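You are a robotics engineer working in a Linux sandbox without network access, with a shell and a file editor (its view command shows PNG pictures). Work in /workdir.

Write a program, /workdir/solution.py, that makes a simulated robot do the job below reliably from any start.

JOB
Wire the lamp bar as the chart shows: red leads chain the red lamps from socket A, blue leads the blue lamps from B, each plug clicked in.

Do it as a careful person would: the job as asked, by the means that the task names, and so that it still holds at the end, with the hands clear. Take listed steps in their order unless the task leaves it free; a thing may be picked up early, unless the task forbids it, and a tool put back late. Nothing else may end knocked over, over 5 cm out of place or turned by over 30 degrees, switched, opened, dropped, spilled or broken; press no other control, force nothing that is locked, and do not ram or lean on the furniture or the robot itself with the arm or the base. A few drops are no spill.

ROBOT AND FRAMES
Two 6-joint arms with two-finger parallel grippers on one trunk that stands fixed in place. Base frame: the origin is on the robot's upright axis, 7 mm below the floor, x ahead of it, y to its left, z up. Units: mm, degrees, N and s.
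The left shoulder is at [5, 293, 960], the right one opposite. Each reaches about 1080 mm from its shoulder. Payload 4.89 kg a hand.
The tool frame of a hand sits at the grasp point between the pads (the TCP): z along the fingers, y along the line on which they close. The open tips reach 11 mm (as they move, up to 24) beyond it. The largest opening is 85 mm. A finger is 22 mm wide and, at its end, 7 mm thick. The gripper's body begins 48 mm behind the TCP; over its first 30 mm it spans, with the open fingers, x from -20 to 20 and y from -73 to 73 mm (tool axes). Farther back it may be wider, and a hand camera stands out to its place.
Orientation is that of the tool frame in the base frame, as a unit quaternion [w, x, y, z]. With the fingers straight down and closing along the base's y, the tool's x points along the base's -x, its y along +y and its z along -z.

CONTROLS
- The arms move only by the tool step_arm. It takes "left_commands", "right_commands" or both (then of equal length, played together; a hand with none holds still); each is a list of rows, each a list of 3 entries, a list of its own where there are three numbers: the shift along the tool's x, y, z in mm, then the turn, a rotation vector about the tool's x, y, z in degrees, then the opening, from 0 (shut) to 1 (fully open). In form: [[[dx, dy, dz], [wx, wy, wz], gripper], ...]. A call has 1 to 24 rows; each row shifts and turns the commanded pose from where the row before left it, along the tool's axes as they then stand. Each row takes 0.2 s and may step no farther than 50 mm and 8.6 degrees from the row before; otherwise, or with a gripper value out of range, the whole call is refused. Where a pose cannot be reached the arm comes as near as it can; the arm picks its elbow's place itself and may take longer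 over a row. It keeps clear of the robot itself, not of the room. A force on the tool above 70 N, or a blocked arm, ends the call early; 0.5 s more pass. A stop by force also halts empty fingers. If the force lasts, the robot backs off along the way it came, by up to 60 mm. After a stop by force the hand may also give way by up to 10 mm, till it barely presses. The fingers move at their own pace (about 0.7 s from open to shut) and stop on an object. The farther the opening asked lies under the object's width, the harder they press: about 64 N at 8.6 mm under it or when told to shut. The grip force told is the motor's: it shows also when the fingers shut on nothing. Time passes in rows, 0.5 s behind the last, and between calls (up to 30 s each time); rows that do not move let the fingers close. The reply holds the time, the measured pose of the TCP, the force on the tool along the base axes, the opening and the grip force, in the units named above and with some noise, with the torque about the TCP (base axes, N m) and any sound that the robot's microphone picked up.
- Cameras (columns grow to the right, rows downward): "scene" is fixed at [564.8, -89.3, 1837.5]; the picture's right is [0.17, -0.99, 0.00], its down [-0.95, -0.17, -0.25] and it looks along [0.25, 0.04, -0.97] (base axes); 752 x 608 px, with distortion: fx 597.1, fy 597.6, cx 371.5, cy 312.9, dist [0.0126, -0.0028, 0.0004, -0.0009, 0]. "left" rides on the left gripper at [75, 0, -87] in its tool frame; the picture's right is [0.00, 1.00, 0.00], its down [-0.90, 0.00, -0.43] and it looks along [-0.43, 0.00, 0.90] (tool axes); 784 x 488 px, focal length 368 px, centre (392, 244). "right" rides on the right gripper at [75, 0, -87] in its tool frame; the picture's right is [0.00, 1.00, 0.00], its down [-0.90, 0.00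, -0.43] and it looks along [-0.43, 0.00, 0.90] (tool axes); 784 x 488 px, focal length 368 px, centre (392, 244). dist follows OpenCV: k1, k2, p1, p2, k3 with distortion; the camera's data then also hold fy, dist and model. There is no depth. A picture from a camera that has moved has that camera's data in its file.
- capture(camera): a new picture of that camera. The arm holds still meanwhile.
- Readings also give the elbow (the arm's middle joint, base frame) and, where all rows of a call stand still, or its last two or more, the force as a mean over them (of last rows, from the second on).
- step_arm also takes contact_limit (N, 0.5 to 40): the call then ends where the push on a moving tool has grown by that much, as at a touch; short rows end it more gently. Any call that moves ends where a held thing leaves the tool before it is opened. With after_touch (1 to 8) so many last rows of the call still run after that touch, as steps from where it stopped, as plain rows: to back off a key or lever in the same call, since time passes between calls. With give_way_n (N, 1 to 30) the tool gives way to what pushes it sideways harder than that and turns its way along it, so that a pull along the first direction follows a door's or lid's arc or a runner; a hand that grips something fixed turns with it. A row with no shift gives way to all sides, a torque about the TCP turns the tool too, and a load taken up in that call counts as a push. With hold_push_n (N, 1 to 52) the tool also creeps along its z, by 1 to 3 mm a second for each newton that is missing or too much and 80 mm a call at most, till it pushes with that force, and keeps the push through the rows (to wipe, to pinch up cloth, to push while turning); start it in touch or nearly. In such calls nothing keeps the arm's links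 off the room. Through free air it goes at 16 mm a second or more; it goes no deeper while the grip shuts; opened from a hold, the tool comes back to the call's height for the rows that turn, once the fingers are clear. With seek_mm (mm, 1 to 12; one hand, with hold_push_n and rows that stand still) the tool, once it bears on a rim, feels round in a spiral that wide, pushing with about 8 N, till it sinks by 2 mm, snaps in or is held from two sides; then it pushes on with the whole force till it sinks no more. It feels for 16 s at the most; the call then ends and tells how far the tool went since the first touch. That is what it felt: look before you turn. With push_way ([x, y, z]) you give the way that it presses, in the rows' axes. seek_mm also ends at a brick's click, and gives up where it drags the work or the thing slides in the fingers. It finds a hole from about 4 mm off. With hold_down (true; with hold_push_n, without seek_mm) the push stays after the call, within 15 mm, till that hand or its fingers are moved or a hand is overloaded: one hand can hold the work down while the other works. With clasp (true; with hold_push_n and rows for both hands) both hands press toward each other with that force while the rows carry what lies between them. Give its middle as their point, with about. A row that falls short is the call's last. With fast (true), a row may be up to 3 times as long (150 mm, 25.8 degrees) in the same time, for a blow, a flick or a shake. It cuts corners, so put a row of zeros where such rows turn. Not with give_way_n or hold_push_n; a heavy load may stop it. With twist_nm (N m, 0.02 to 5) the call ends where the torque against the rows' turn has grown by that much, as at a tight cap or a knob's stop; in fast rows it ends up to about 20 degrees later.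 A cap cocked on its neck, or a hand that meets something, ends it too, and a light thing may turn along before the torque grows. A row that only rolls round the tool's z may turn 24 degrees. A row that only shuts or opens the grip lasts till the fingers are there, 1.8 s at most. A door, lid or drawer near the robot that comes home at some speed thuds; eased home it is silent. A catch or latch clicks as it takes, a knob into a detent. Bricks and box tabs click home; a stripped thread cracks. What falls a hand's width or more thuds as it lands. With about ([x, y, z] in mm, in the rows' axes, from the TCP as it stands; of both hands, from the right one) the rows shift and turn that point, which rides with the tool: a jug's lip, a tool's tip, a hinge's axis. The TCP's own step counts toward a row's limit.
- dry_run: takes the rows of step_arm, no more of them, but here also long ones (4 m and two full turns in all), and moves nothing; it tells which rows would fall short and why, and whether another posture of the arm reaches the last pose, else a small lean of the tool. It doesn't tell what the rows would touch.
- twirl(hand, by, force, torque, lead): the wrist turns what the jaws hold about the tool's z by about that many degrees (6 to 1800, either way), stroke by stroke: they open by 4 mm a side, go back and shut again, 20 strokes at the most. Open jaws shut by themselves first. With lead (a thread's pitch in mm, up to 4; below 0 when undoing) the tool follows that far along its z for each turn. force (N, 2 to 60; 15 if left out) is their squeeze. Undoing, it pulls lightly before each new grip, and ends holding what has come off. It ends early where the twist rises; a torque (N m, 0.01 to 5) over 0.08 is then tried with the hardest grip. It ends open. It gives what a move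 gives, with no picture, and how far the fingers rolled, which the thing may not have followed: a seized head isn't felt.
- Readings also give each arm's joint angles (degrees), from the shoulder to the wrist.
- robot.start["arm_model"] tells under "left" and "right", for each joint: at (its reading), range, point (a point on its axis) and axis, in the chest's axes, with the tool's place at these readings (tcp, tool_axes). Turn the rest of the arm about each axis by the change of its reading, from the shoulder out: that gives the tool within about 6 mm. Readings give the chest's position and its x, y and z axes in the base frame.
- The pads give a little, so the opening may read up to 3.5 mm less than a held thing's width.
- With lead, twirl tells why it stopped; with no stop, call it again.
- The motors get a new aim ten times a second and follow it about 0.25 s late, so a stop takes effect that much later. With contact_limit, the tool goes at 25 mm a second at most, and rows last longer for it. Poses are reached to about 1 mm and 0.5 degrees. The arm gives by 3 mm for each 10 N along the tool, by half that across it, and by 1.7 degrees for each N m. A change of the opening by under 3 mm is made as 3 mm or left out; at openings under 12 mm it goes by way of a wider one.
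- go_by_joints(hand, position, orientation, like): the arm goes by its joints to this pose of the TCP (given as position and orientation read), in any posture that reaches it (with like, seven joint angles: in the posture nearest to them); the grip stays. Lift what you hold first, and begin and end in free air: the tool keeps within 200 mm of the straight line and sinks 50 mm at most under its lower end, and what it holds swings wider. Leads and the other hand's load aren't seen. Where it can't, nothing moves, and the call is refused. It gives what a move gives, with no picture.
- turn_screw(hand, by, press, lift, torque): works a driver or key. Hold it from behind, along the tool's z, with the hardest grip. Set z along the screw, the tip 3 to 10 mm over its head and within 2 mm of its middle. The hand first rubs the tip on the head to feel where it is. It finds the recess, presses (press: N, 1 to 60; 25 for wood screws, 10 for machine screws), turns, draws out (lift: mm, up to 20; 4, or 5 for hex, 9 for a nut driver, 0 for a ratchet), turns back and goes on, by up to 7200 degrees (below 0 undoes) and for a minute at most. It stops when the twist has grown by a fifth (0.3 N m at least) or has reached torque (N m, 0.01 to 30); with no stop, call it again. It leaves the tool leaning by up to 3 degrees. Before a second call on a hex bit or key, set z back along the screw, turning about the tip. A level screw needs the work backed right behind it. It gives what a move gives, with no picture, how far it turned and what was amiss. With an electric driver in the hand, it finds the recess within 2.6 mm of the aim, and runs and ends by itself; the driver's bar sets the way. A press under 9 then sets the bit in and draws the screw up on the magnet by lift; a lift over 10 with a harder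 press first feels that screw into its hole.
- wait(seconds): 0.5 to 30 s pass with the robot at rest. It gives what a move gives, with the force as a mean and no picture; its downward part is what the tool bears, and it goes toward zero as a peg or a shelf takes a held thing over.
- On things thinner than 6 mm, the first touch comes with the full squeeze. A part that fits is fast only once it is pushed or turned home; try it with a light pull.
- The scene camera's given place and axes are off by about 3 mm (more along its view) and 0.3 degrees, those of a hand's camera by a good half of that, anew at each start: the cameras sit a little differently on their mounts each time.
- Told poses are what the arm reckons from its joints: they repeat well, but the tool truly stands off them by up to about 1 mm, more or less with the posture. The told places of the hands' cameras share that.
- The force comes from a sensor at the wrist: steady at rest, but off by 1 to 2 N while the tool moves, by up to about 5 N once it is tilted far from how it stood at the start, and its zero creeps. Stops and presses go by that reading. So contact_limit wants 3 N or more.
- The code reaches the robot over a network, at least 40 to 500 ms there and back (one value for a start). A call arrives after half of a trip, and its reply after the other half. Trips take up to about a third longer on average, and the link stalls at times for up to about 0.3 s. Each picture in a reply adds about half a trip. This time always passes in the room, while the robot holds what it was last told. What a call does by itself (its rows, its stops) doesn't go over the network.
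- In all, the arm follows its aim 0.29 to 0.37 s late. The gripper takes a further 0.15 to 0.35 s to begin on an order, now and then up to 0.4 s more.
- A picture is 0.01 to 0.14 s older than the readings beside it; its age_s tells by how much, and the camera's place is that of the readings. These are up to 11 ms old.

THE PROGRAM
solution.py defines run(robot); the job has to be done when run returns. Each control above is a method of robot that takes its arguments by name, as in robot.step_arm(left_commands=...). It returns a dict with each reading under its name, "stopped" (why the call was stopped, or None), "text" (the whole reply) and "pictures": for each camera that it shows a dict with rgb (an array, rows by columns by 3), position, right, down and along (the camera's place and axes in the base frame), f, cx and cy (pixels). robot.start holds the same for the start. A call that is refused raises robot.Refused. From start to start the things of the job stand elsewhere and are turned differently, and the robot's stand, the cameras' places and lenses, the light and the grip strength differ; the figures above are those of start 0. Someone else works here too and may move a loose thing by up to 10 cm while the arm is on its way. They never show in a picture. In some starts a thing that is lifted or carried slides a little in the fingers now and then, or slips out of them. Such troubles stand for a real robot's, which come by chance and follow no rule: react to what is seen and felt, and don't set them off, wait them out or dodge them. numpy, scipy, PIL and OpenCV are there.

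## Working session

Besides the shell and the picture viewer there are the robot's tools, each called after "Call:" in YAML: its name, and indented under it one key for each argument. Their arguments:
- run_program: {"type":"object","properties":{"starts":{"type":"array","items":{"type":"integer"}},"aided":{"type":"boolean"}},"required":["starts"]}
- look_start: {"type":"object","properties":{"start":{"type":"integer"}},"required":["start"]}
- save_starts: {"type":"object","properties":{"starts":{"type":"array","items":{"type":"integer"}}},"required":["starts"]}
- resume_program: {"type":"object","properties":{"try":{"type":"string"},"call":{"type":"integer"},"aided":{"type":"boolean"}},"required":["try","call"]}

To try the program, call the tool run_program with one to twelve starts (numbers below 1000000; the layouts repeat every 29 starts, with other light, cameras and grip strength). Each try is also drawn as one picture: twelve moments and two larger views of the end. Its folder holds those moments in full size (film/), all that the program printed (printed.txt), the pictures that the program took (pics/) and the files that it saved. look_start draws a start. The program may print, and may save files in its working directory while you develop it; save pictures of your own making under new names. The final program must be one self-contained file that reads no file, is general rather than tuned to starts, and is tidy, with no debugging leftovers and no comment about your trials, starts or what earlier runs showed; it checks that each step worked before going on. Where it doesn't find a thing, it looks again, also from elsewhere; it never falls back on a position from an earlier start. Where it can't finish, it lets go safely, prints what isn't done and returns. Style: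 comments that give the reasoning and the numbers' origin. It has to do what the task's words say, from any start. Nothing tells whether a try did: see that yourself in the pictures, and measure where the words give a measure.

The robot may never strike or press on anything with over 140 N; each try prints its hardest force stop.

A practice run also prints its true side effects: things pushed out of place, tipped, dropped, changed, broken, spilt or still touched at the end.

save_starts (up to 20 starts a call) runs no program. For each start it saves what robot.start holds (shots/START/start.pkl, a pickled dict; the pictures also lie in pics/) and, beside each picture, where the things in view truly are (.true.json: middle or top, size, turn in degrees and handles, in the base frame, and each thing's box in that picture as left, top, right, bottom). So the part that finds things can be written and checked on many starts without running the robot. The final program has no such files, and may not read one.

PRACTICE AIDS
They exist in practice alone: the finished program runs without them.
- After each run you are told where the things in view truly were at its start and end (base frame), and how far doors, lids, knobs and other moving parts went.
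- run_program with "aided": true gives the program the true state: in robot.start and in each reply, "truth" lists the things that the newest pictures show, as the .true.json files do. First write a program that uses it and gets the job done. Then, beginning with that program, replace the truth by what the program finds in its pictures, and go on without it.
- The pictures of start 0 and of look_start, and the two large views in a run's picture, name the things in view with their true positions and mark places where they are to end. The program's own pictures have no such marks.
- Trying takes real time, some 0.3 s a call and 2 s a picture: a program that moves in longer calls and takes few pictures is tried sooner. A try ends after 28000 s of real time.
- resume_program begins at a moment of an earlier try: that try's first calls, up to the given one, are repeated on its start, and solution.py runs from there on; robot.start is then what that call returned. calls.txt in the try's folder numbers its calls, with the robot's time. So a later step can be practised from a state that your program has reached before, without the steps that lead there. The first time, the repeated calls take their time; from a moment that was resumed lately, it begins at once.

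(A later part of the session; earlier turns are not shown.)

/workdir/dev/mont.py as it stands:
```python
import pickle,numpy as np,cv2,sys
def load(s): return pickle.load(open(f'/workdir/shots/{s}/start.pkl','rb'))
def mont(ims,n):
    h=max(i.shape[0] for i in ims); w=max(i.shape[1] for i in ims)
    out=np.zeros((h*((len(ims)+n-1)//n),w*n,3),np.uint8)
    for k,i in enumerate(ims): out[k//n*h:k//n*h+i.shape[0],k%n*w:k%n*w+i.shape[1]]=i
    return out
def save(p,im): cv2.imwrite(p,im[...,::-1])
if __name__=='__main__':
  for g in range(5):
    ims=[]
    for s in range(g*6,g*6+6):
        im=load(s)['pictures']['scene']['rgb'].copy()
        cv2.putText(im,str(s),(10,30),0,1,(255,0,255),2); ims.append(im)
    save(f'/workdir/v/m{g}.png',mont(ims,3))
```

View /workdir/v/m.png

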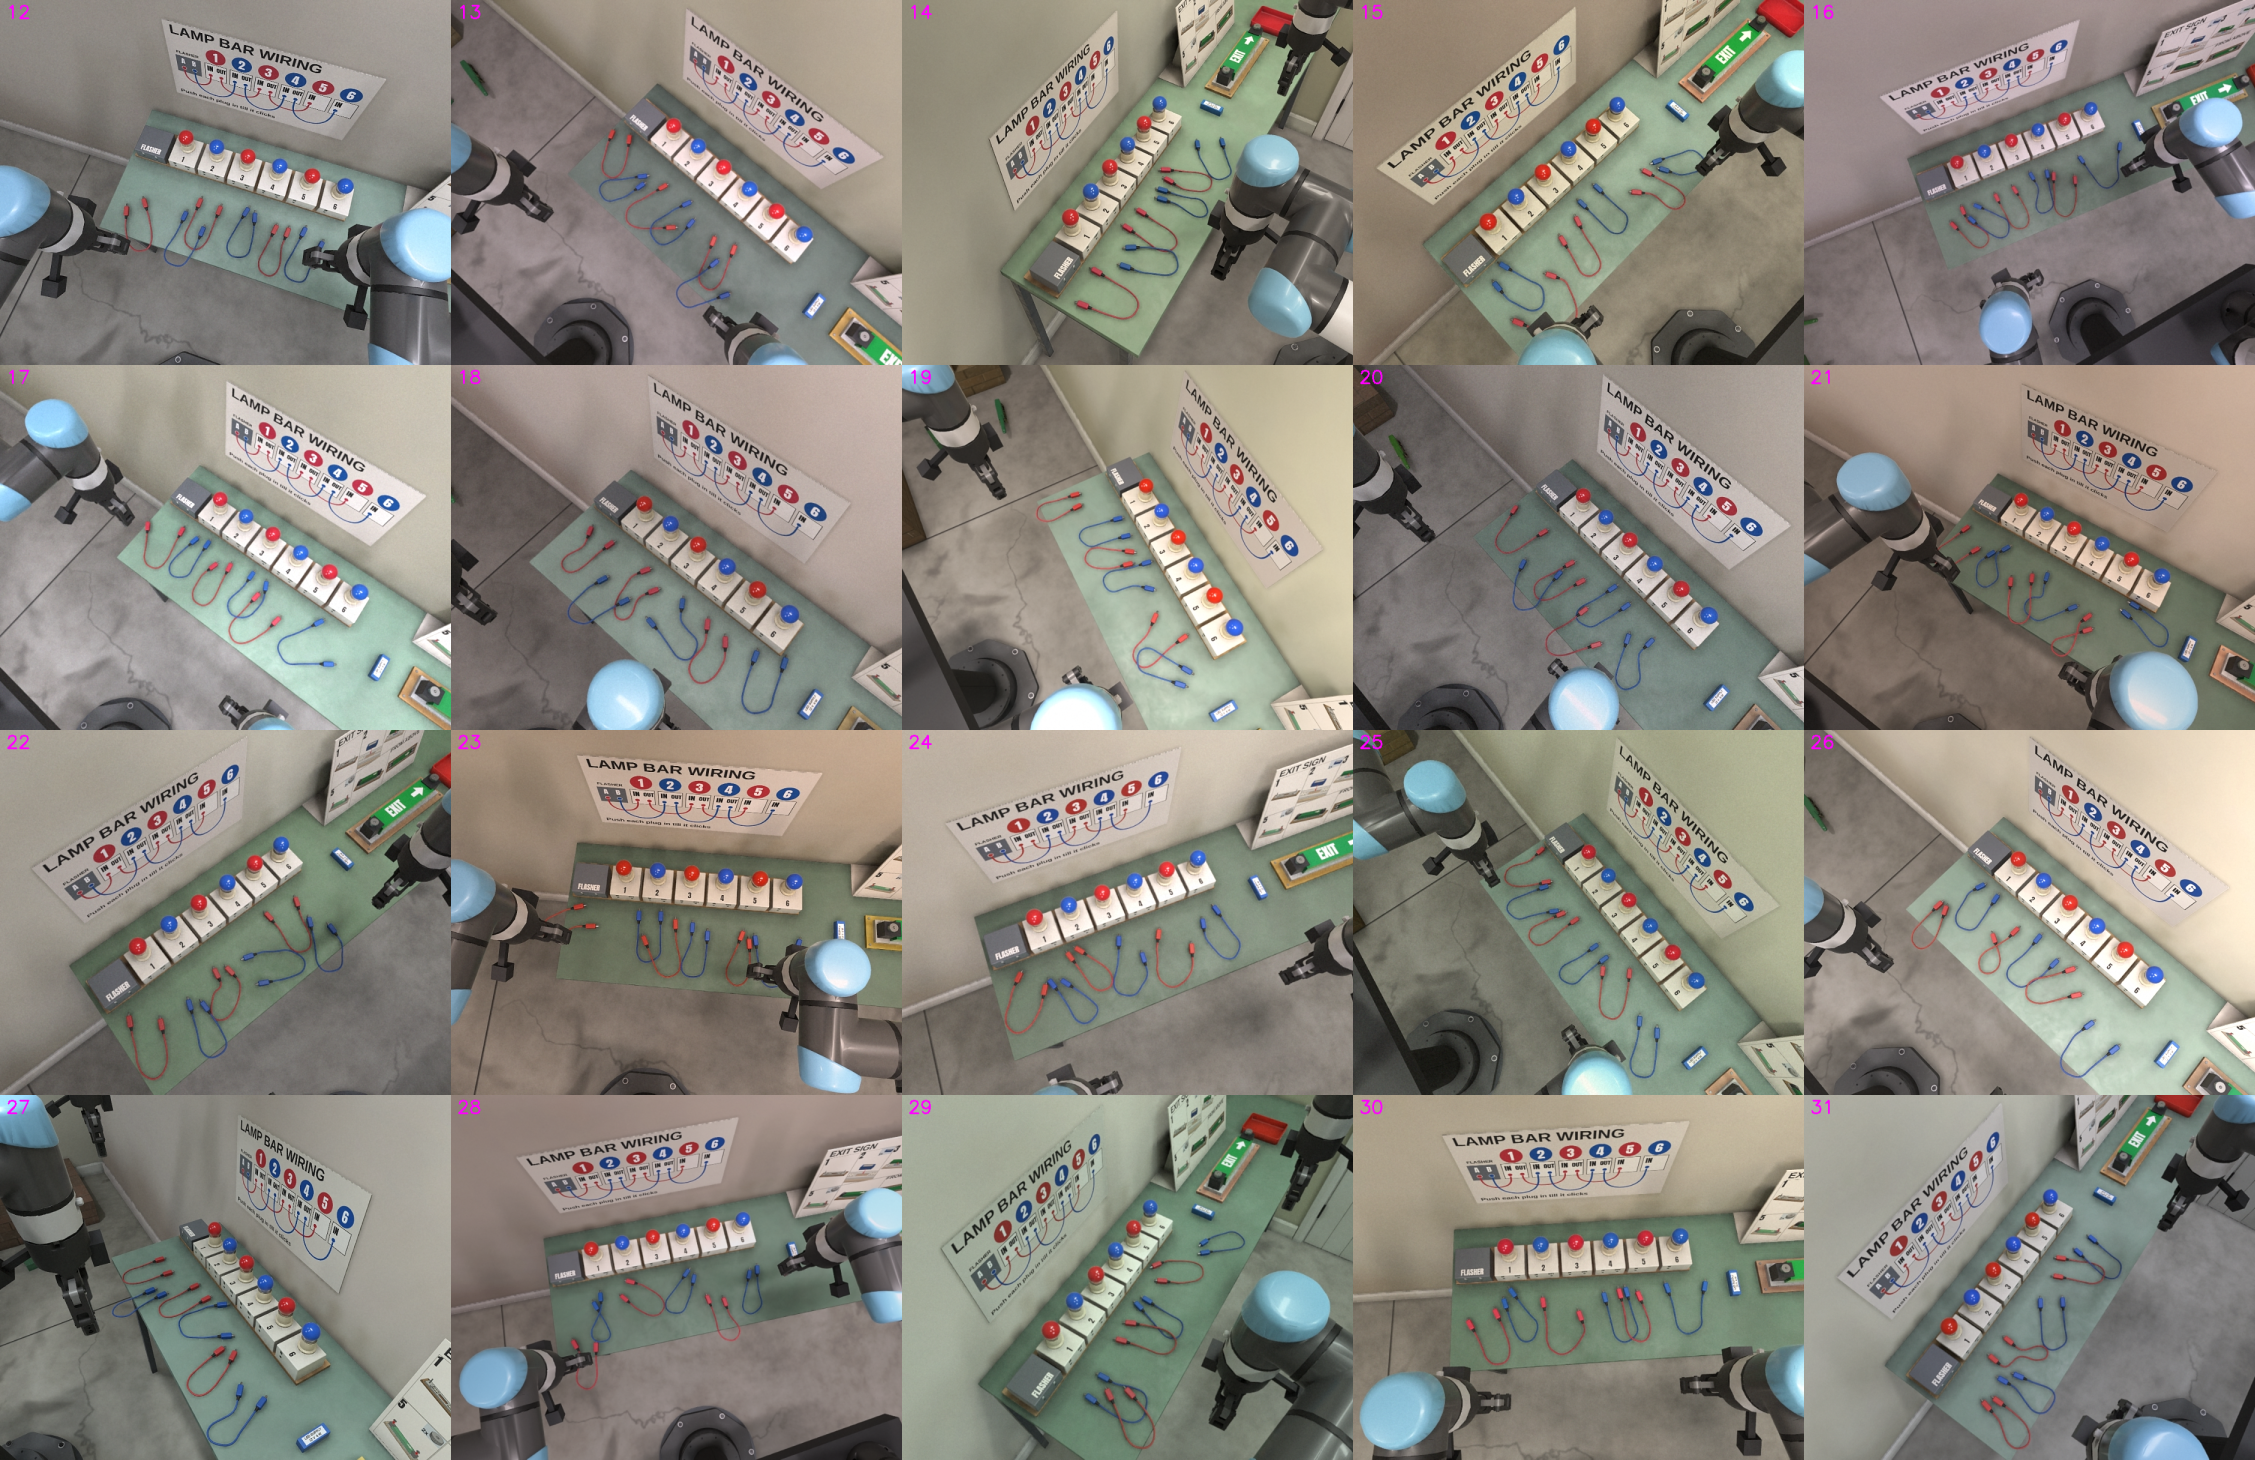

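```bash
cd /workdir; cat > dev/a.py <<'E'
from mont import *
d=load(7)
a=cv2.resize(d['pictures']['scene']['rgb'][40:400,190:630],None,fx=2.5,fy=2.5,interpolation=cv2.INTER_CUBIC)
d=load(0)
b=cv2.resize(d['pictures']['right']['rgb'][230:488,250:700],None,fx=2.4,fy=2.4,interpolation=cv2.INTER_CUBIC)
save('/workdir/v/m.png',mont([a,b],2))
def ray(p,u,v):
    r=p['along']+p['right']*(u-p['cx'])/p['f']+p['down']*(v-p['cy'])/p['f']; return r/np.linalg.norm(r)
def tri(obs):
    A=np.zeros((3,3));b=np.zeros(3)
    for p,u,v in obs:
        r=ray(p,u,v);M=np.eye(3)-np.outer(r,r);A+=M;b+=M@p['position']
    return np.linalg.solve(A,b)
S,L,R=[d['pictures'][c] for c in ('scene','left','right')]
print(tri([(S,312,227),(L,381,467)]))
print(tri([(S,365,240),(L,320,464),(R,546,450)]))
print(tri([(S,418,254),(L,257,460),(R,483,446)]))
print(tri([(S,581,296),(R,286,434)]))
for u,v in [(250,178),(178,381),(752,541),(222,262),(586,350)]:
    r=ray(S,u,v);print(S['position']+r*(747-S['position'][2])/r[2])
E
cd dev; python3 a.py
```

```text
[945.3818396   83.0655943  875.14398884]
[938.0517761  -10.97859882 873.53838986]
[ 927.72409601 -105.33141344  874.49254898]
[ 900.50483468 -388.14149968  873.41192412]
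[1077.61335211  246.68845267  747.        ]
[656.32706808 286.42327297 747.        ]
[ 556.69090977 -753.56766144  747.        ]
[894.65002437 260.59168749 747.        ]
[ 841.6923939 -445.5706733  747.       ]
```

View /workdir/v/m.png

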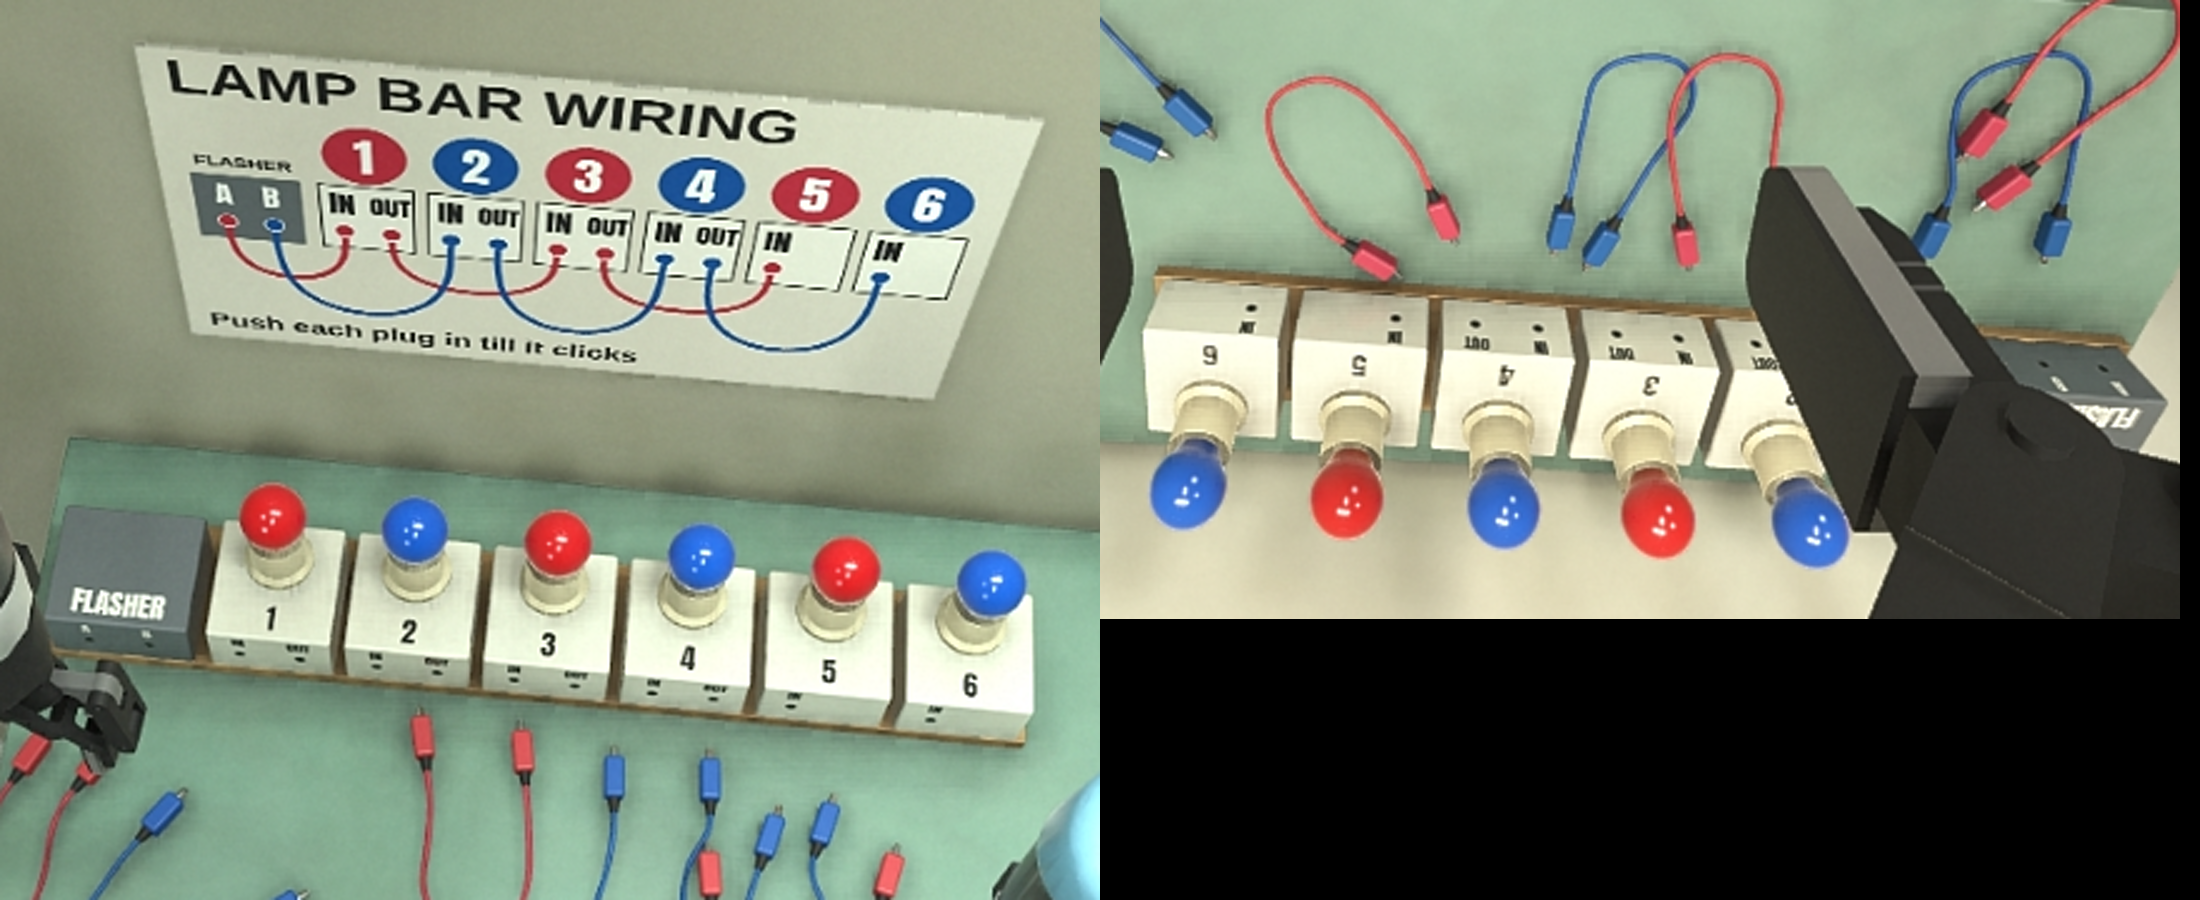

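```bash
cd /workdir; cat > dev/base0.py <<'E'
import numpy as np, pickle, time
from scipy.spatial.transform import Rotation as Rot
def quat(q): return Rot.from_quat([q[1],q[2],q[3],q[0]]).as_matrix()
DOWN=np.diag([-1.,1,-1])
def ori(yaw,pitch=0):
    return Rot.from_euler('z',yaw,degrees=True).as_matrix()@Rot.from_euler('y',-pitch,degrees=True).as_matrix()@DOWN
class B:
    def __init__(s,robot):
        s.r=robot; s.last=robot.start; s.g={h:min(1,robot.start[h+'_gripper_width']/85) for h in('left','right')}; s.n=0
    def pose(s,h): return np.array(s.last[h+'_position']),quat(s.last[h+'_orientation'])
    def go(s,h,p=None,R=None,g=None,step=45,still=0,**kw):
        p0,R0=s.pose(h)
        p=p0 if p is None else np.array(p,float); R=R0 if R is None else R
        if g is not None: s.g[h]=g/85
        w=Rot.from_matrix(R0.T@R).as_rotvec(degrees=True)
        n=max(1,int(np.ceil(max(np.linalg.norm(p-p0)/step,np.linalg.norm(w)/8))))
        rows=[];Rc=R0
        for i in range(n):
            rows.append([(Rc.T@(p-p0)/n).tolist(),(w/n).tolist(),s.g[h]]); Rc=Rc@Rot.from_rotvec(w/n,degrees=True).as_matrix()
        rows+=[[[0,0,0],[0,0,0],s.g[h]]]*still
        t=time.time()
        for i in range(0,len(rows),24):
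            o=s.r.step_arm(**{h+'_commands':rows[i:i+24]},**kw); s.last={**s.last,**o}
            if o['stopped']: break
        p1,R1=s.pose(h)
        print('go',h,p.round(1),'err',(p1-p).round(2),Rot.from_matrix(R.T@R1).as_rotvec(degrees=True).round(2),'F',o[h+'_contact_force'],'w',o[h+'_gripper_width'],o[h+'_gripper_force'],o['stopped'],'t',o['clock'],list(o.get('pictures',{})),round(time.time()-t,1))
        return o
    def cap(s,c):
        o=s.r.capture(camera=c); pickle.dump(o,open(f'cap{s.n}.pkl','wb')); s.n+=1; return o
E
cat dev/base0.py - > solution.py <<'E'
def run(robot):
    b=B(robot)
    o=b.go('right',[700,-200,950],ori(-5)); print(o['text']); print(list(o))
    o=b.cap('right'); print(o['text']); print(list(o))
    b.go('right',[760,-200,850],ori(-5)); b.cap('right')
    b.go('right',[815,-200,800],ori(-5),g=30,still=3); b.cap('right'); b.cap('scene')
    b.go('right',[815,-200,800],ori(-5))
    b.go('right',[815,-200,800],ori(-5))
    b.go('right',[780,-200,810],ori(-5,30),g=85); b.cap('right')
    b.go('right',[780,-340,810],ori(-5,30)); b.cap('right')
    b.go('right',[800,-60,810],ori(-5,30)); b.cap('right')
    b.go('right',[740,-200,950],ori(-5,-25)); b.cap('right')
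    b.go('right',[740,-200,950],ori(-5,-25),g=0,still=4); b.cap('right')
    b.go('left',[800,170,810],ori(-5,30)); b.cap('left')
    b.go('left',[800,80,810],ori(-5,30)); b.cap('left')
    b.go('left',[780,130,820],ori(-5,0)); b.cap('left')
    # side view of the right hand
    b.go('right',[740,-200,900],ori(0,0),g=14)
    b.go('left',[740,130,1000],ori(0,0))
    b.go('left',[740,100,950],ori(-90,65)); b.cap('left'); b.cap('scene')
    b.go('right',[740,-200,900],ori(90,0),g=14); b.cap('left')
    b.go('right',g=26,still=3); b.cap('left')
    print(robot.dry_run(right_commands=[[[0,0,100],[0,0,150],1]]))
E
```

```text
(no output)
```

Call:
run_program:
  starts: [0]
  aided: true

```text
start 0: the program ran to its end; ended at 35 s after 35 calls; force stops 0; side effects: none; picture: runs/003_start0/film.png
truly, at the start (base frame, mm): red plug lead middle [680.0, 164.0, 751.0]; red barrel plug middle [770.0, 127.0, 754.0], turned -129.0 degrees; red barrel plug middle [729.0, 102.0, 754.0], turned -111.0 degrees; red plug lead middle [727.0, -59.0, 752.0]; red barrel plug middle [809.0, -17.0, 754.0], turned -82.0 degrees; red barrel plug middle [816.0, -75.0, 754.0], turned -76.0 degrees; red plug lead middle [742.0, -308.0, 750.0]; red barrel plug middle [794.0, -237.0, 754.0], turned -69.0 degrees; red barrel plug middle [829.0, -284.0, 754.0], turned -37.0 degrees; blue plug lead middle [723.0, 127.0, 750.0]; blue barrel plug middle [808.0, 170.0, 754.0], turned -88.0 degrees; blue barrel plug middle [809.0, 89.0, 754.0], turned -100.0 degrees; blue plug lead middle [727.0, -119.0, 750.0]; blue barrel plug middle [816.0, -131.0, 754.0], turned -115.0 degrees; blue barrel plug middle [802.0, -159.0, 754.0], turned -99.0 degrees; blue plug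 lead middle [664.0, -474.0, 750.0]
truly, at the end (base frame, mm): red plug lead middle [680.0, 164.0, 751.0]; red barrel plug middle [770.0, 127.0, 754.0], turned -129.0 degrees; red barrel plug middle [729.0, 102.0, 754.0], turned -111.0 degrees; red plug lead middle [727.0, -59.0, 752.0]; red barrel plug middle [809.0, -17.0, 754.0], turned -82.0 degrees; red barrel plug middle [816.0, -75.0, 754.0], turned -76.0 degrees; red plug lead middle [742.0, -308.0, 750.0]; red barrel plug middle [794.0, -237.0, 754.0], turned -69.0 degrees; red barrel plug middle [829.0, -284.0, 754.0], turned -37.0 degrees; blue plug lead middle [723.0, 127.0, 750.0]; blue barrel plug middle [808.0, 170.0, 754.0], turned -88.0 degrees; blue barrel plug middle [809.0, 89.0, 754.0], turned -100.0 degrees; blue plug lead middle [727.0, -119.0, 750.0]; blue barrel plug middle [816.0, -131.0, 754.0], turned -115.0 degrees; blue barrel plug middle [802.0, -159.0, 754.0], turned -99.0 degrees; blue plug lead middle [664.0, -474.0, 750.0]
.0], [632.0, 174.0, 749.0], [708.0, 110.0, 755.0], [753.0, 141.0, 755.0]], 'top_z': 755.0}, {'name': 'red barrel plug', 'centre': [770.0, 127.0, 754.0], 'size': [14.0, 14.0, 50.0], 'yaw': -129.0, 'tilt': 88, 'foot_top_z': [747.0, 762.0]}, {'name': 'red barrel plug', 'centre': [729.0, 102.0, 754.0], 'size': [14.0, 14.0, 50.0], 'yaw': -111.0, 'tilt': 88, 'foot_top_z': [747.0, 762.0]}, {'name': 'red plug lead', 'centre': [727.0, -59.0, 752.0], 'corners': [[787.0, -20.0, 754.0], [684.0, -40.0, 750.0], [688.0, -86.0, 753.0], [794.0, -80.0, 754.0]], 'top_z': 755.0}, {'name': 'red barrel plug', 'centre': [809.0, -17.0, 754.0], 'size': [14.0, 14.0, 50.0], 'yaw': -82.0, 'tilt': 90, 'foot_top_z': [747.0, 761.0]}, {'name': 'red barrel plug', 'centre': [816.0, -75.0, 754.0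], 'size': [14.0, 14.0, 50.0], 'yaw': -76.0, 'tilt': 89, 'foot_top_z': [747.0, 761.0]}, {'name': 'red plug lead', 'centre': [742.0, -308.0, 750.0], 'corners': [[773.0, -245.0, 754.0], [693.0, -310.0, 749.0], [721.0, -348.0, 749.0], [816.0, -302.0, 754.0]], 'top_z': 754.0}, {'name': 'red barrel plug', 'centre': [794.0, -237.0, 754.0], 'size': [14.0, 14.0, 50.0], 'yaw': -69.0, 'tilt': 90, 'foot_top_z': [747.0, 761.0]}, {'name': 'red barrel plug', 'centre': [829.0, -284.0, 754.0], 'size': [14.0, 14.0, 50.0], 'yaw': -37.0, 'tilt': 90, 'foot_top_z': [747.0, 761.0]}, {'name': 'blue plug lead', 'centre': [723.0, 127.0, 750.0], 'corners': [[786.0, 169.0, 754.0], [683.0, 152.0, 749.0], [692.0, 91.0, 749.0], [787.0, 93.0, 754.0]], 'top_z': 754.0}, {'name': 'blue barrel plug', 'centre': [808.0, 170.0, 754.0], 'size': [14.0, 14.0, 50.0], 'yaw': -88.0, 'tilt': 90, 'foot_top_z': [747.0, 761.0]}, {'name': 'blue barrel plug', 'centre': [809.0, 89.0, 754.0], 'size': [14.0, 14.0, 50.0], 'yaw': -100.0, 'tilt': 90, 'foot_top_z': [747.0, 761.0]}, {'name': 'blue plug lead', 'centre': [727.0, -119.0, 750.0], 'corners': [[693.0, -84.0, 749.0], [681.0, -129.0, 749.0], [780.0, -156.0, 754.0], [796.0, -122.0, 754.0]], 'top_z': 754.0}, {'name': 'blue barrel plug', 'centre': [816.0, -131.0, 754.0], 'size': [14.0, 14.0, 50.0], 'yaw': -115.0, 'tilt': 90, 'foot_top_z': [747.0, 761.0]}, {'name': 'blue barrel plug', 'centre': [802.0, -159.0, 754.0], 'size': [14.0, 14.0, 50.0], 'yaw': -99.0, 'tilt': 90, 'foot_top_z': [747.0, 761.0]}, {'name': 'blue plug lead', 'centre': [664.0, -474.0, 750.0], 'corners': [[696.0, -410.0, 754.0], [616.0, -485.0, 749.0], [653.0, -520.0, 749.0], [724.0, -451.0, 754.0]], 'top_z': 754.0}], 'pictures': {}}
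```

```bash
cd /workdir; ls runs/003_start0 runs/003_start0/*/; cut -c1-420 runs/003_start0/printed.txt; head -c 800 runs/003_start0/calls.txt
```

```text
runs/003_start0:
calls.txt
cap0.pkl
cap1.pkl
cap10.pkl
cap11.pkl
cap12.pkl
cap13.pkl
cap14.pkl
cap15.pkl
cap2.pkl
cap3.pkl
cap4.pkl
cap5.pkl
cap6.pkl
cap7.pkl
cap8.pkl
cap9.pkl
film
film.png
pics
printed.txt
solution.py

runs/003_start0/film/:
00_0s.png
01_5s.png
02_5s.png
03_6s.png
04_13s.png
05_20s.png
06_20s.png
07_26s.png
08_30s.png
09_35s.png
10_35s.png
11_35s.png

runs/003_start0/pics/:
000_left.json
000_left.png
000_right.json
000_right.png
000_scene.json
000_scene.png
002_right.json
002_right.png
004_right.json
004_right.png
007_right.json
007_right.png
008_scene.json
008_scene.png
012_right.json
012_right.png
014_right.json
014_right.png
017_right.json
017_right.png
019_right.json
019_right.png
021_right.json
021_right.png
024_left.json
024_left.png
026_left.json
026_left.png
028_left.json
028_left.png
033_left.json
033_left.png
034_scene.json
034_scene.png
036_left.json
036_left.png
039_left.json
039_left.png
go right [ 700. -200.  950.] err [-0.5  0.  -0.8] [ 0.12  0.11 -0.19] F [0.1, -0.5, 0.1] w 85.1 0.0 None t 2.3 [] 1.3
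clock: 2.3
left_position: [464.0, 99.2, 1153.3]
left_orientation: [0.0, -0.001, 1.0, 0.0]
left_contact_force: [-0.5, 0.9, 0.4]
left_torque: [-0.13, -0.07, 0.0]
left_gripper_width: 85.1
left_gripper_force: 0.1
left_joint angles: [23.4, 0.8, 0.0, 87.6, 88.5, 90.0, 23.5]
left_elbow: [62.9, 411.0, 1385.0]
right_position: [699.5, -200.0, 949.2]
right_orientation: [-0.001, 0.042, 0.999, -0.001]
right_contact_force: [0.1, -0.5, 0.1]
right_torque: [0.07, -0.01, -0.01]
right_gripper_width: 85.1
right_gripper_force: 0.0
right_joint angles: [7.6, 27.9, 0.0, 83.7, 111.4, 90.1, 12.4]
right_elbow: [255.9, -386.9, 1336.0]
right joints allow a turn about the tool's z of: [160.0, -180.0]
chest position: [-0.0, -0.1, 960.0]
chest axes: [[1.0, 0.0001, -0.0001], [-0.0001, 1.0, 0.0], [0.0001, 0.0, 1.0]]
['stopped', 'text', 'clock', 'left_position', 'left_orientation', 'left_contact_force', 'left_torque', 'left_gripper_width', 'left_gripper_force', 'left_joint angles', 'left_elbow', 'right_position', 'right_orientation', 'right_contact_force', 'right_torque', 'right_gripper_width', 'right_gripper_force', 'right_joint angles', 'right_elbow', "right joints allow a turn about the tool's z of", 'chest position', 'chest a
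taken
['stopped', 'text', 'taken', 'truth', 'pictures']
go right [ 760. -200.  850.] err [ 0.4 -0.7  0.5] [0.12 0.11 0.27] F [-0.3, -0.5, 0.7] w 85.1 0.0 None t 3.6 [] 0.8
go right [ 815. -200.  800.] err [0.  0.9 0.4] [ 0.11 -0.12 -0.19] F [-0.1, -0.3, 0.2] w 29.7 0.0 None t 5.4 [] 0.9
go right [ 815. -200.  800.] err [0.1 0.1 0.4] [-0.45  0.13  0.16] F [-0.1, -0.4, 0.0] w 29.7 0.1 None t 6.5 [] 0.5
go right [ 815. -200.  800.] err [ 0.1  0.  -0.6] [ 0.22 -0.12  0.16] F [-0.4, -0.1, 0.3] w 29.7 0.1 None t 7.4 [] 0.5
go right [ 780. -200.  810.] err [-0.2 -0.3  0.5] [-0.31  0.07 -0.17] F [-0.1, -0.8, -1.3] w 85.1 0.1 None t 8.9 [] 0.8
go right [ 780. -340.  810.] err [ 0.1 -0.3  0.1] [-0.18 -0.04 -0.09] F [-0.4, -0.2, -1.1] w 85.1 0.2 None t 10.4 [] 0.8
go right [800. -60. 810.] err [ 0.8  0.2 -1.8] [0.39 0.05 0.24] F [-0.2, -0.9, -1.1] w 85.1 0.1 None t 12.6 [] 1.1
go right [ 740. -200.  950.] err [-0.3 -0.8  0.9] [-0.11 -0.26  0.14] F [0.1, 0.4, 0.6] w 85.1 0.0 None t 14.9 [] 1.1
go right [ 740. -200.  950.] err [ 0.   0.7 -0.5] [ 0.23  0.09 -0.25] F [0.6, -0.1, 0.4] w 0.0 51.7 None t 16.7 [] 0.8
go left [800. 170. 810.] err [ 0.3 -0.1  0.4] [ 0.08  0.17 -0.04] F [1.1, -0.4, 1.0] w 85.1 0.1 None t 19.7 [] 1.6
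go left [800.  80. 810.] err [ 0.4 -0.3 -0.1] [-0.19 -0.29 -0.08] F [1.3, -0.2, 0.6] w 85.1 0.1 None t 20.9 [] 0.7
go left [780. 130. 820.] err [0.3 0.3 0.4] [0.12 0.11 0.04] F [0.7, 0.3, 0.9] w 85.1 0.1 None t 22.6 [] 0.9
go right [ 740. -200.  900.] err [-0.1 -0.6  0.9] [-0.34 -0.11  0.11] F [-0.2, -0.2, 0.6] w 14.1 0.1 None t 24.4 [] 0.9
go left [ 740.  130. 1000.] err [-1.1  0.2  0.1] [0.34 0.   0.11] F [-0.2, 0.0, 0.1] w 85.1 0.0 None t 26.1 [] 0.8
go left [740. 100. 950.] err [0.1 0.  0. ] [-0.05  0.18  0.22] F [1.3, -1.5, 2.0] w 85.1 0.1 None t 29.6 [] 1.8
go right [ 740. -200.  900.] err [-0.4 -0.3  0.1] [-0.16  0.32 -0.  ] F [0.4, -0.7, 0.3] w 14.1 0.2 None t 32.8 [] 1.5
go right [ 739.6 -200.3  900.1] err [0.  0.1 0.1] [0.16 0.   0.  ] F [-0.1, -0.5, 0.0] w 26.0 0.2 None t 34.8 [] 0.8
{'stopped': None, 'text': 'every row is in reach', 'every row is in reach': '', 'truth': [{'name': 'red plug lead', 'centre': [680.0, 164.0, 751.0], 'corners': [[665.0, 206.0, 750.0], [632.0, 174.0, 749.0], [708.0, 110.0, 755.0], [753.0, 141.0, 755.0]], 'top_z': 755.0}, {'name': 'red barrel plug', 'centre': [770.0, 127.0, 754.0], 'size': [14.0, 14.0, 50.0], 'yaw': -129.0, 'tilt': 88, 'foot_top_z': [747.0, 762.0]}, {'
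1 2.3 s step_arm
2 2.3 s capture
3 3.6 s step_arm
4 3.7 s capture
5 5.4 s step_arm
6 5.5 s capture
7 5.5 s capture
8 6.5 s step_arm
9 7.4 s step_arm
10 8.9 s step_arm
11 8.9 s capture
12 10.4 s step_arm
13 10.5 s capture
14 12.6 s step_arm
15 12.7 s capture
16 14.9 s step_arm
17 15.0 s capture
18 16.7 s step_arm
19 16.8 s capture
20 19.7 s step_arm
21 19.7 s capture
22 20.9 s step_arm
23 21.1 s capture
24 22.6 s step_arm
25 22.6 s capture
26 24.4 s step_arm
27 26.1 s step_arm
28 29.6 s step_arm
29 29.6 s capture
30 29.7 s capture
31 32.8 s step_arm
32 32.9 s capture
33 34.8 s step_arm
34 34.9 s capture
35 34.9 s dry_run
```

```bash
cd /workdir; cat > dev/a.py <<'E'
from mont import *
def cap(n,run='003_start0'):
    o=pickle.load(open(f'/workdir/runs/{run}/cap{n}.pkl','rb')); return list(o['pictures'].values())[0]
save('/workdir/v/m.png',mont([cap(n)['rgb'][::-1,::-1] for n in (0,1,2,4,7,8)],2))
save('/workdir/v/m1.png',mont([cap(n)['rgb'][::-1,::-1] for n in (9,11,12,14,15,5)],2))
E
cd dev; python3 a.py
```

```text
(no output)
```

View /workdir/v/m.png

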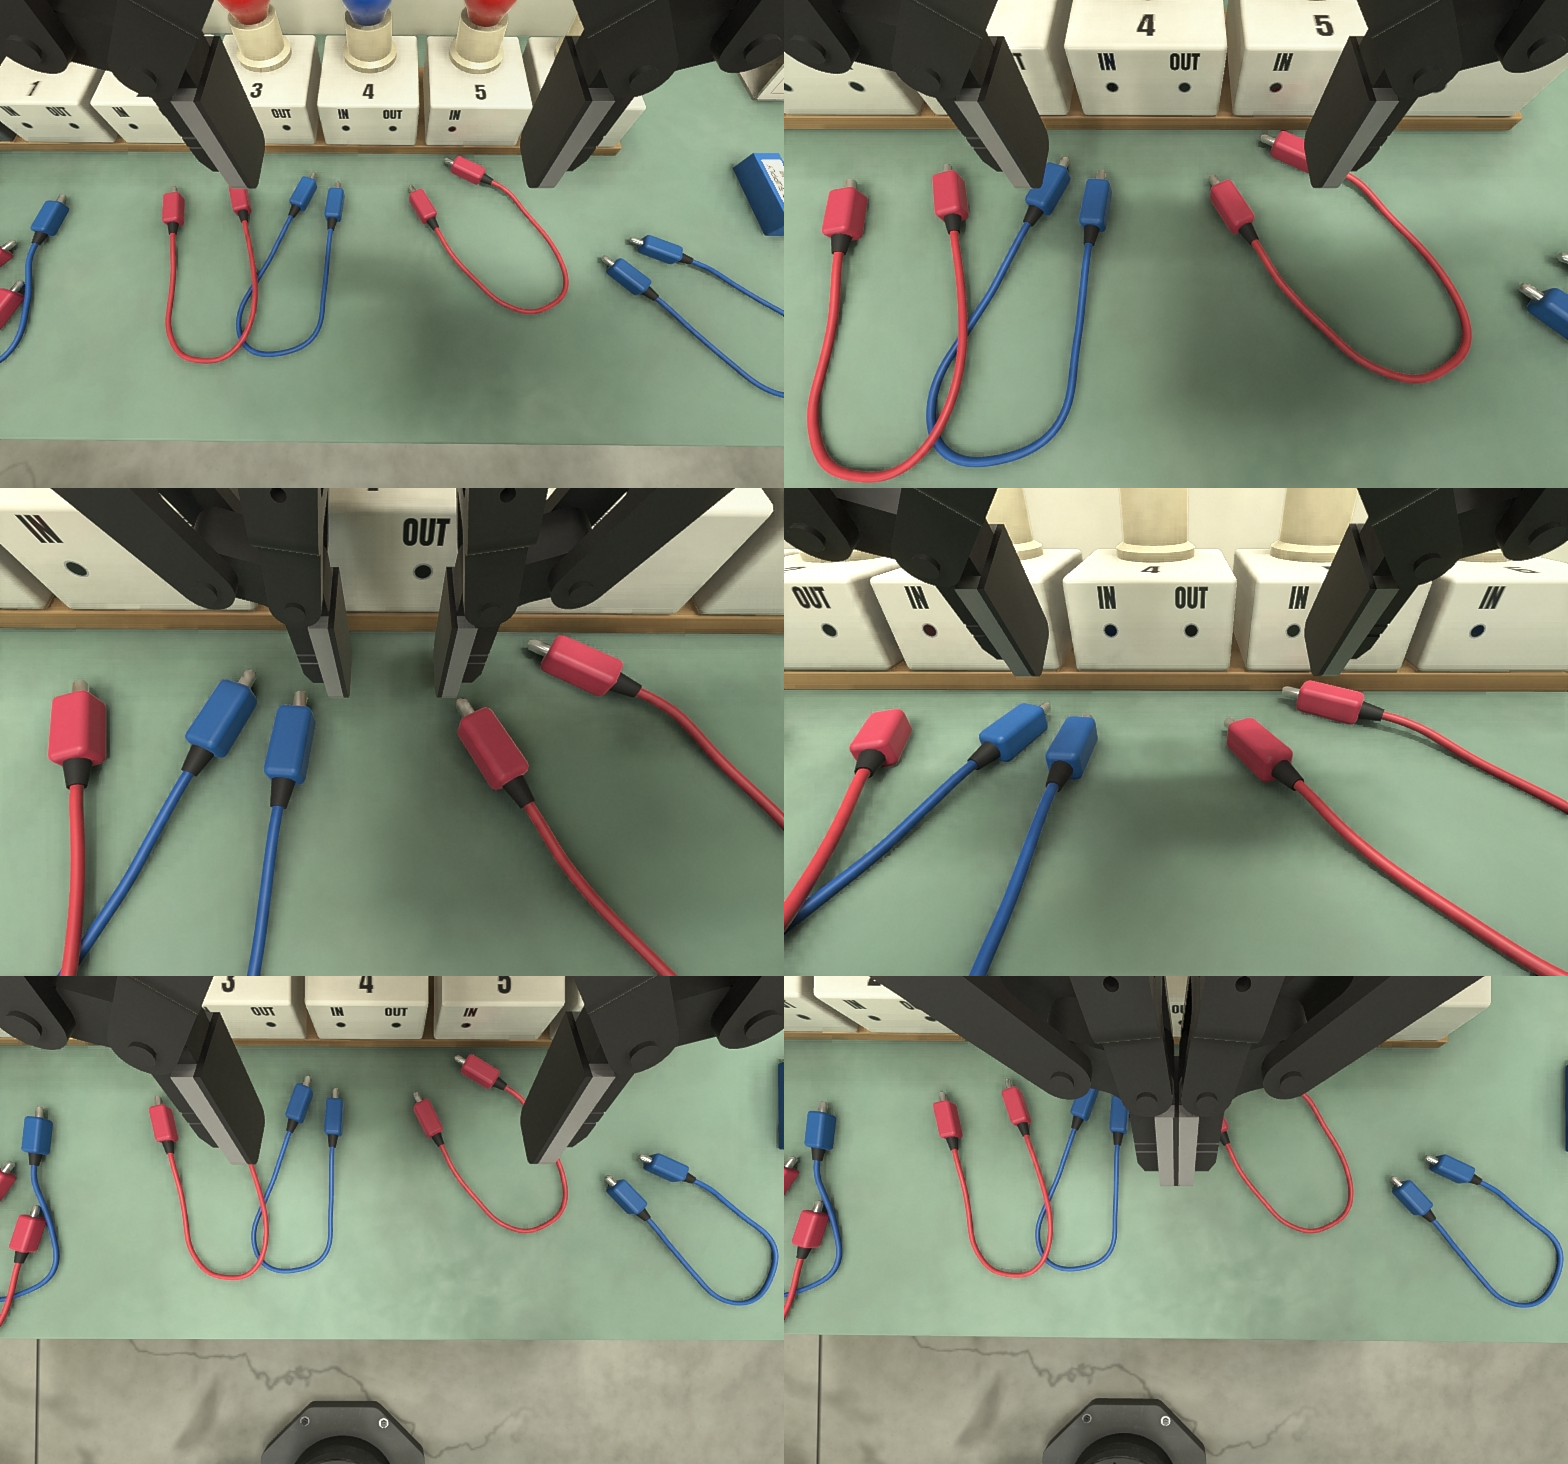

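View /workdir/v/m1.png

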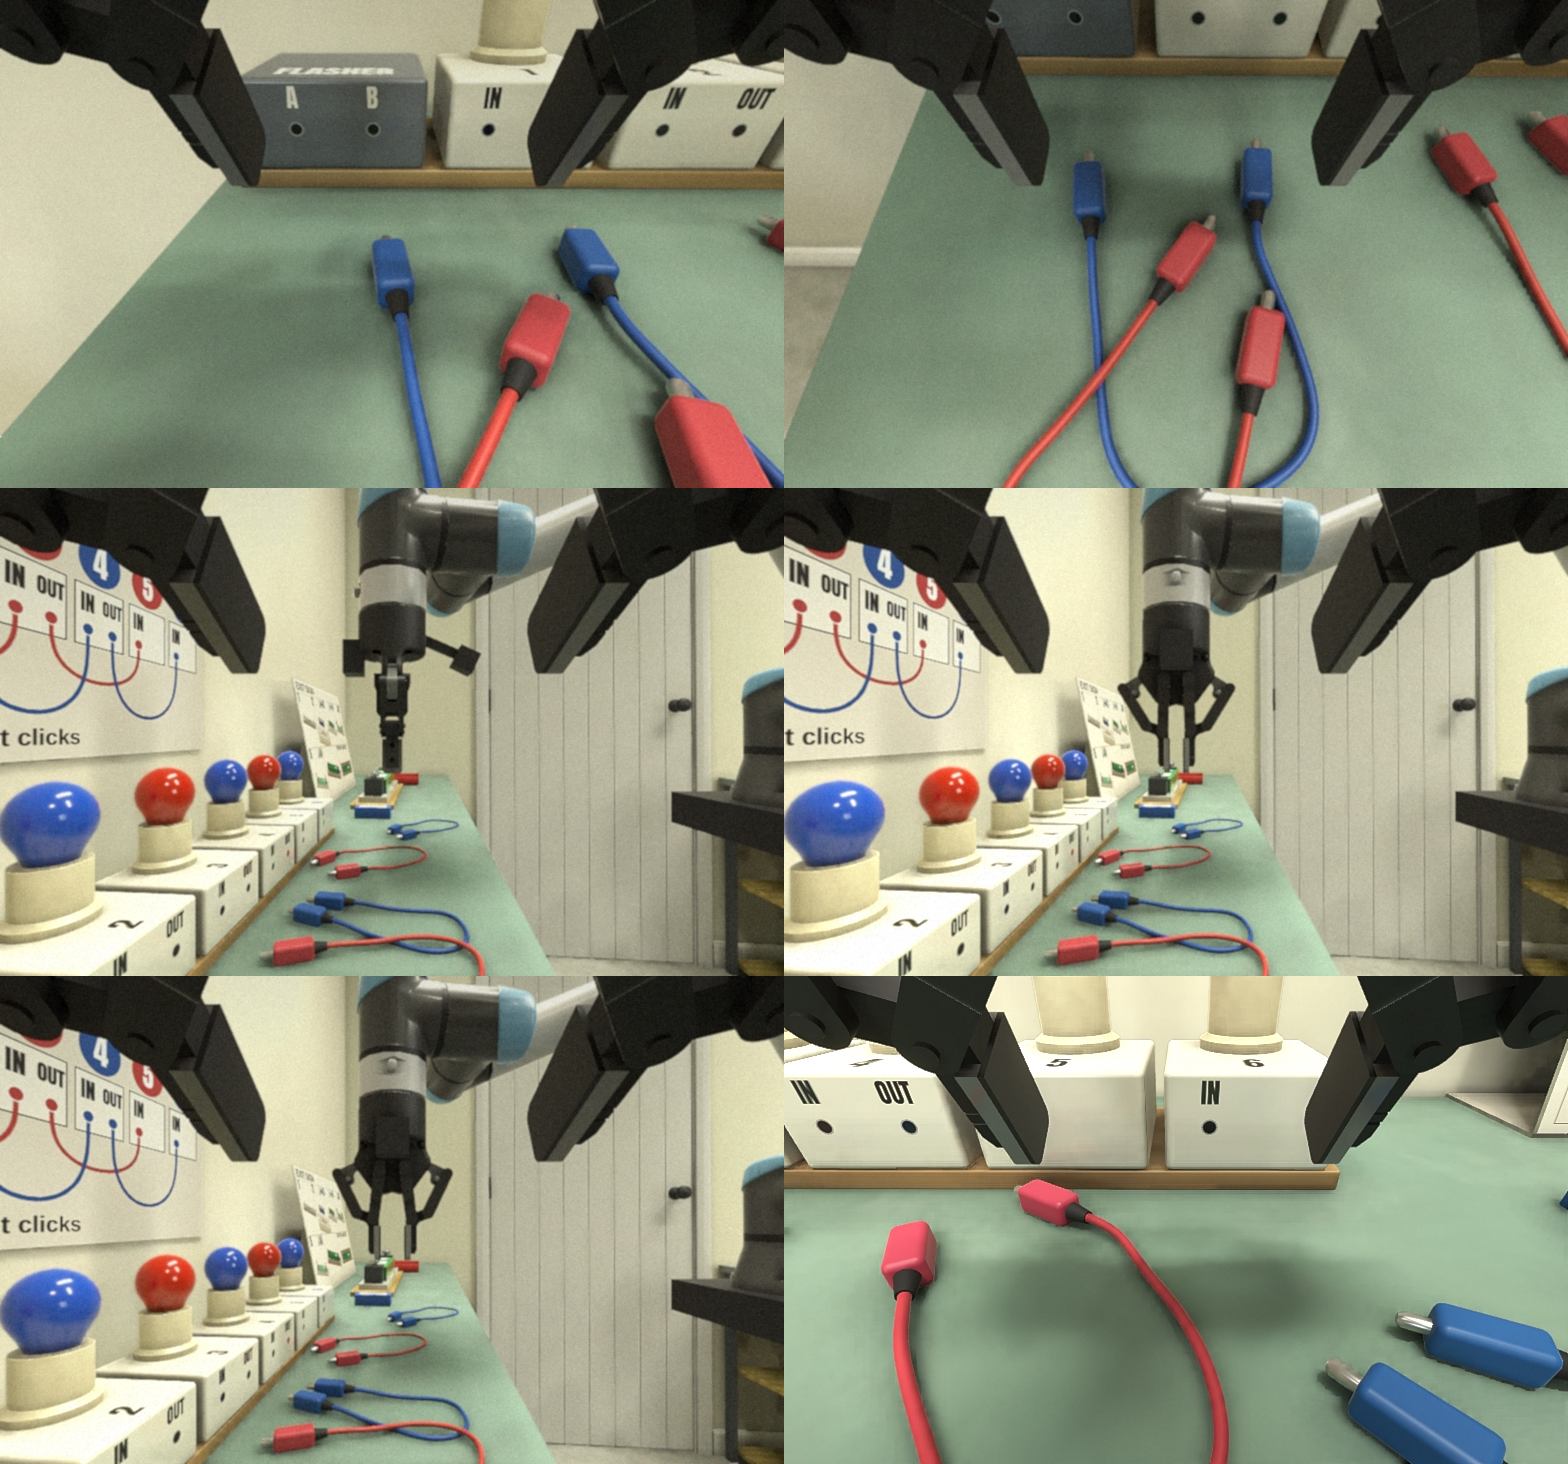

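```bash
cd /workdir; cat > dev/u.py <<'E'
from mont import *
import json,glob
from PIL import Image
np.set_printoptions(suppress=True,precision=2,linewidth=160)
def pic(path):
    j=json.load(open(path.replace('.png','.json')))
    p={k:(np.array(v) if isinstance(v,list) else v) for k,v in j.items()}
    p['rgb']=np.array(Image.open(path).convert('RGB')); return p
def cap(n,run='003_start0'):
    o=pickle.load(open(f'/workdir/runs/{run}/cap{n}.pkl','rb')); return list(o['pictures'].values())[0]
def ray(p,u,v):
    r=p['along']+p['right']*(u-p['cx'])/p['f']+p['down']*(v-p['cy'])/p['f']; return r/np.linalg.norm(r)
def proj(p,X):
    d=np.asarray(X)-p['position'];z=d@p['along']; return np.stack([p['cx']+p['f']*(d@p['right'])/z,p['cy']+p['f']*(d@p['down'])/z],-1)
def tri(obs):
    A=np.zeros((3,3));b=np.zeros(3)
    for p,u,v in obs:
        r=ray(p,u,v);M=np.eye(3)-np.outer(r,r);A+=M;b+=M@p['position']
    return np.linalg.solve(A,b)
def ortho(p,o,a,b,ra,rb,s,grid=0):
    A,B=np.meshgrid(np.arange(*ra,1/s),np.arange(*rb,1/s))
    uv=proj(p,np.asarray(o)+A[...,None]*np.asarray(a)+B[...,None]*np.asarray(b)).astype(np.float32)
    im=cv2.remap(p['rgb'],uv[...,0],uv[...,1],cv2.INTER_CUBIC)
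    if grid:
        for x in range(-1000,1000,grid):
            u=int((x-ra[0])*s);v=int((x-rb[0])*s)
            if 0<=u<im.shape[1]: im[::3,u]=(255,255,0); cv2.putText(im,str(x),(u+1,10),0,.35,(255,0,255))
            if 0<=v<im.shape[0]: im[v,::3]=(255,255,0); cv2.putText(im,str(x),(0,v-1),0,.35,(255,0,255))
    return im
E
cat > dev/a.py <<'E'
from u import *
def hole(n,u,v):
    p=cap(n);u=783-u;v=487-v
    g=p['rgb'].mean(2)[v-14:v+15,u-14:u+15]; m=g<(g.min()+np.median(g))/2
    k,l=cv2.connectedComponents(m.astype(np.uint8)); yy,xx=np.nonzero(l==l[14,14])
    return p,u-14+xx.mean(),v-14+yy.mean()
for name,o in dict(i4=[(0,346,128),(1,328,87),(4,327,143)],o4=[(0,395,128),(1,400,87),(2,423,83),(4,407,143),(5,125,151)],i3=[(2,76,80),(4,146,142)],i5=[(0,452,128),(1,492,87),(4,509,142)],i6=[(4,693,142),(5,426,151)],i1=[(9,488,129),(11,414,17)],B=[(9,373,129),(11,291,17)]).items():
    obs=[hole(*x) for x in o];X=tri(obs);print(name,X,[ (proj(p,X)-[u,v]) for p,u,v in obs])
a=np.radians(-9);d=np.array([np.cos(a),np.sin(a),0]);n=np.array([d[1],-d[0],0])
i1=ortho(cap(2),[802,-159,754],d,n,(-40,40),(-20,20),9,10)
i2=ortho(cap(2),[802,-159,761],d,n,(-40,40),(-20,20),9,10)
g=lambda im:(255*(im/255.)**.5).astype(np.uint8)
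i3=g(ortho(cap(12),[740,-200,900.5],[-1,0,0],[0,0,-1],(-70,110),(-200,40),3,20))
i4=g(ortho(cap(15),[740,-200,900.5],[-1,0,0],[0,0,-1],(-90,90),(-140,40),4,10))
save('/workdir/v/m.png',mont([np.vstack([i1,i2]),i3,i4],3))
E
cd dev; python3 a.py
```

```text
i4 [ 862.68 -173.45  782.43] [array([-0.12,  0.15]), array([-0.06, -0.16]), array([0.4 , 0.04])]
o4 [ 857.96 -215.31  783.22] [array([-0.13, -0.03]), array([ 0.09, -0.11]), array([ 0.4, -1.6]), array([0.67, 1.08]), array([-0.99,  0.27])]
i3 [873.05 -76.98 782.23] [array([-0.79, -0.12]), array([0.63, 0.22])]
i5 [ 853.4  -268.48  782.62] [array([-0.19,  0.15]), array([-0.09, -0.43]), array([0.62, 0.22])]
i6 [ 843.7  -362.83  782.93] [array([-0.08,  0.32]), array([-0.  , -0.36])]
i1 [892.11 109.56 784.04] [array([1.24, 0.96]), array([-1.36, -1.16])]
B [898.47 173.71 783.92] [array([1.12, 0.86]), array([-1.42, -0.91])]
```

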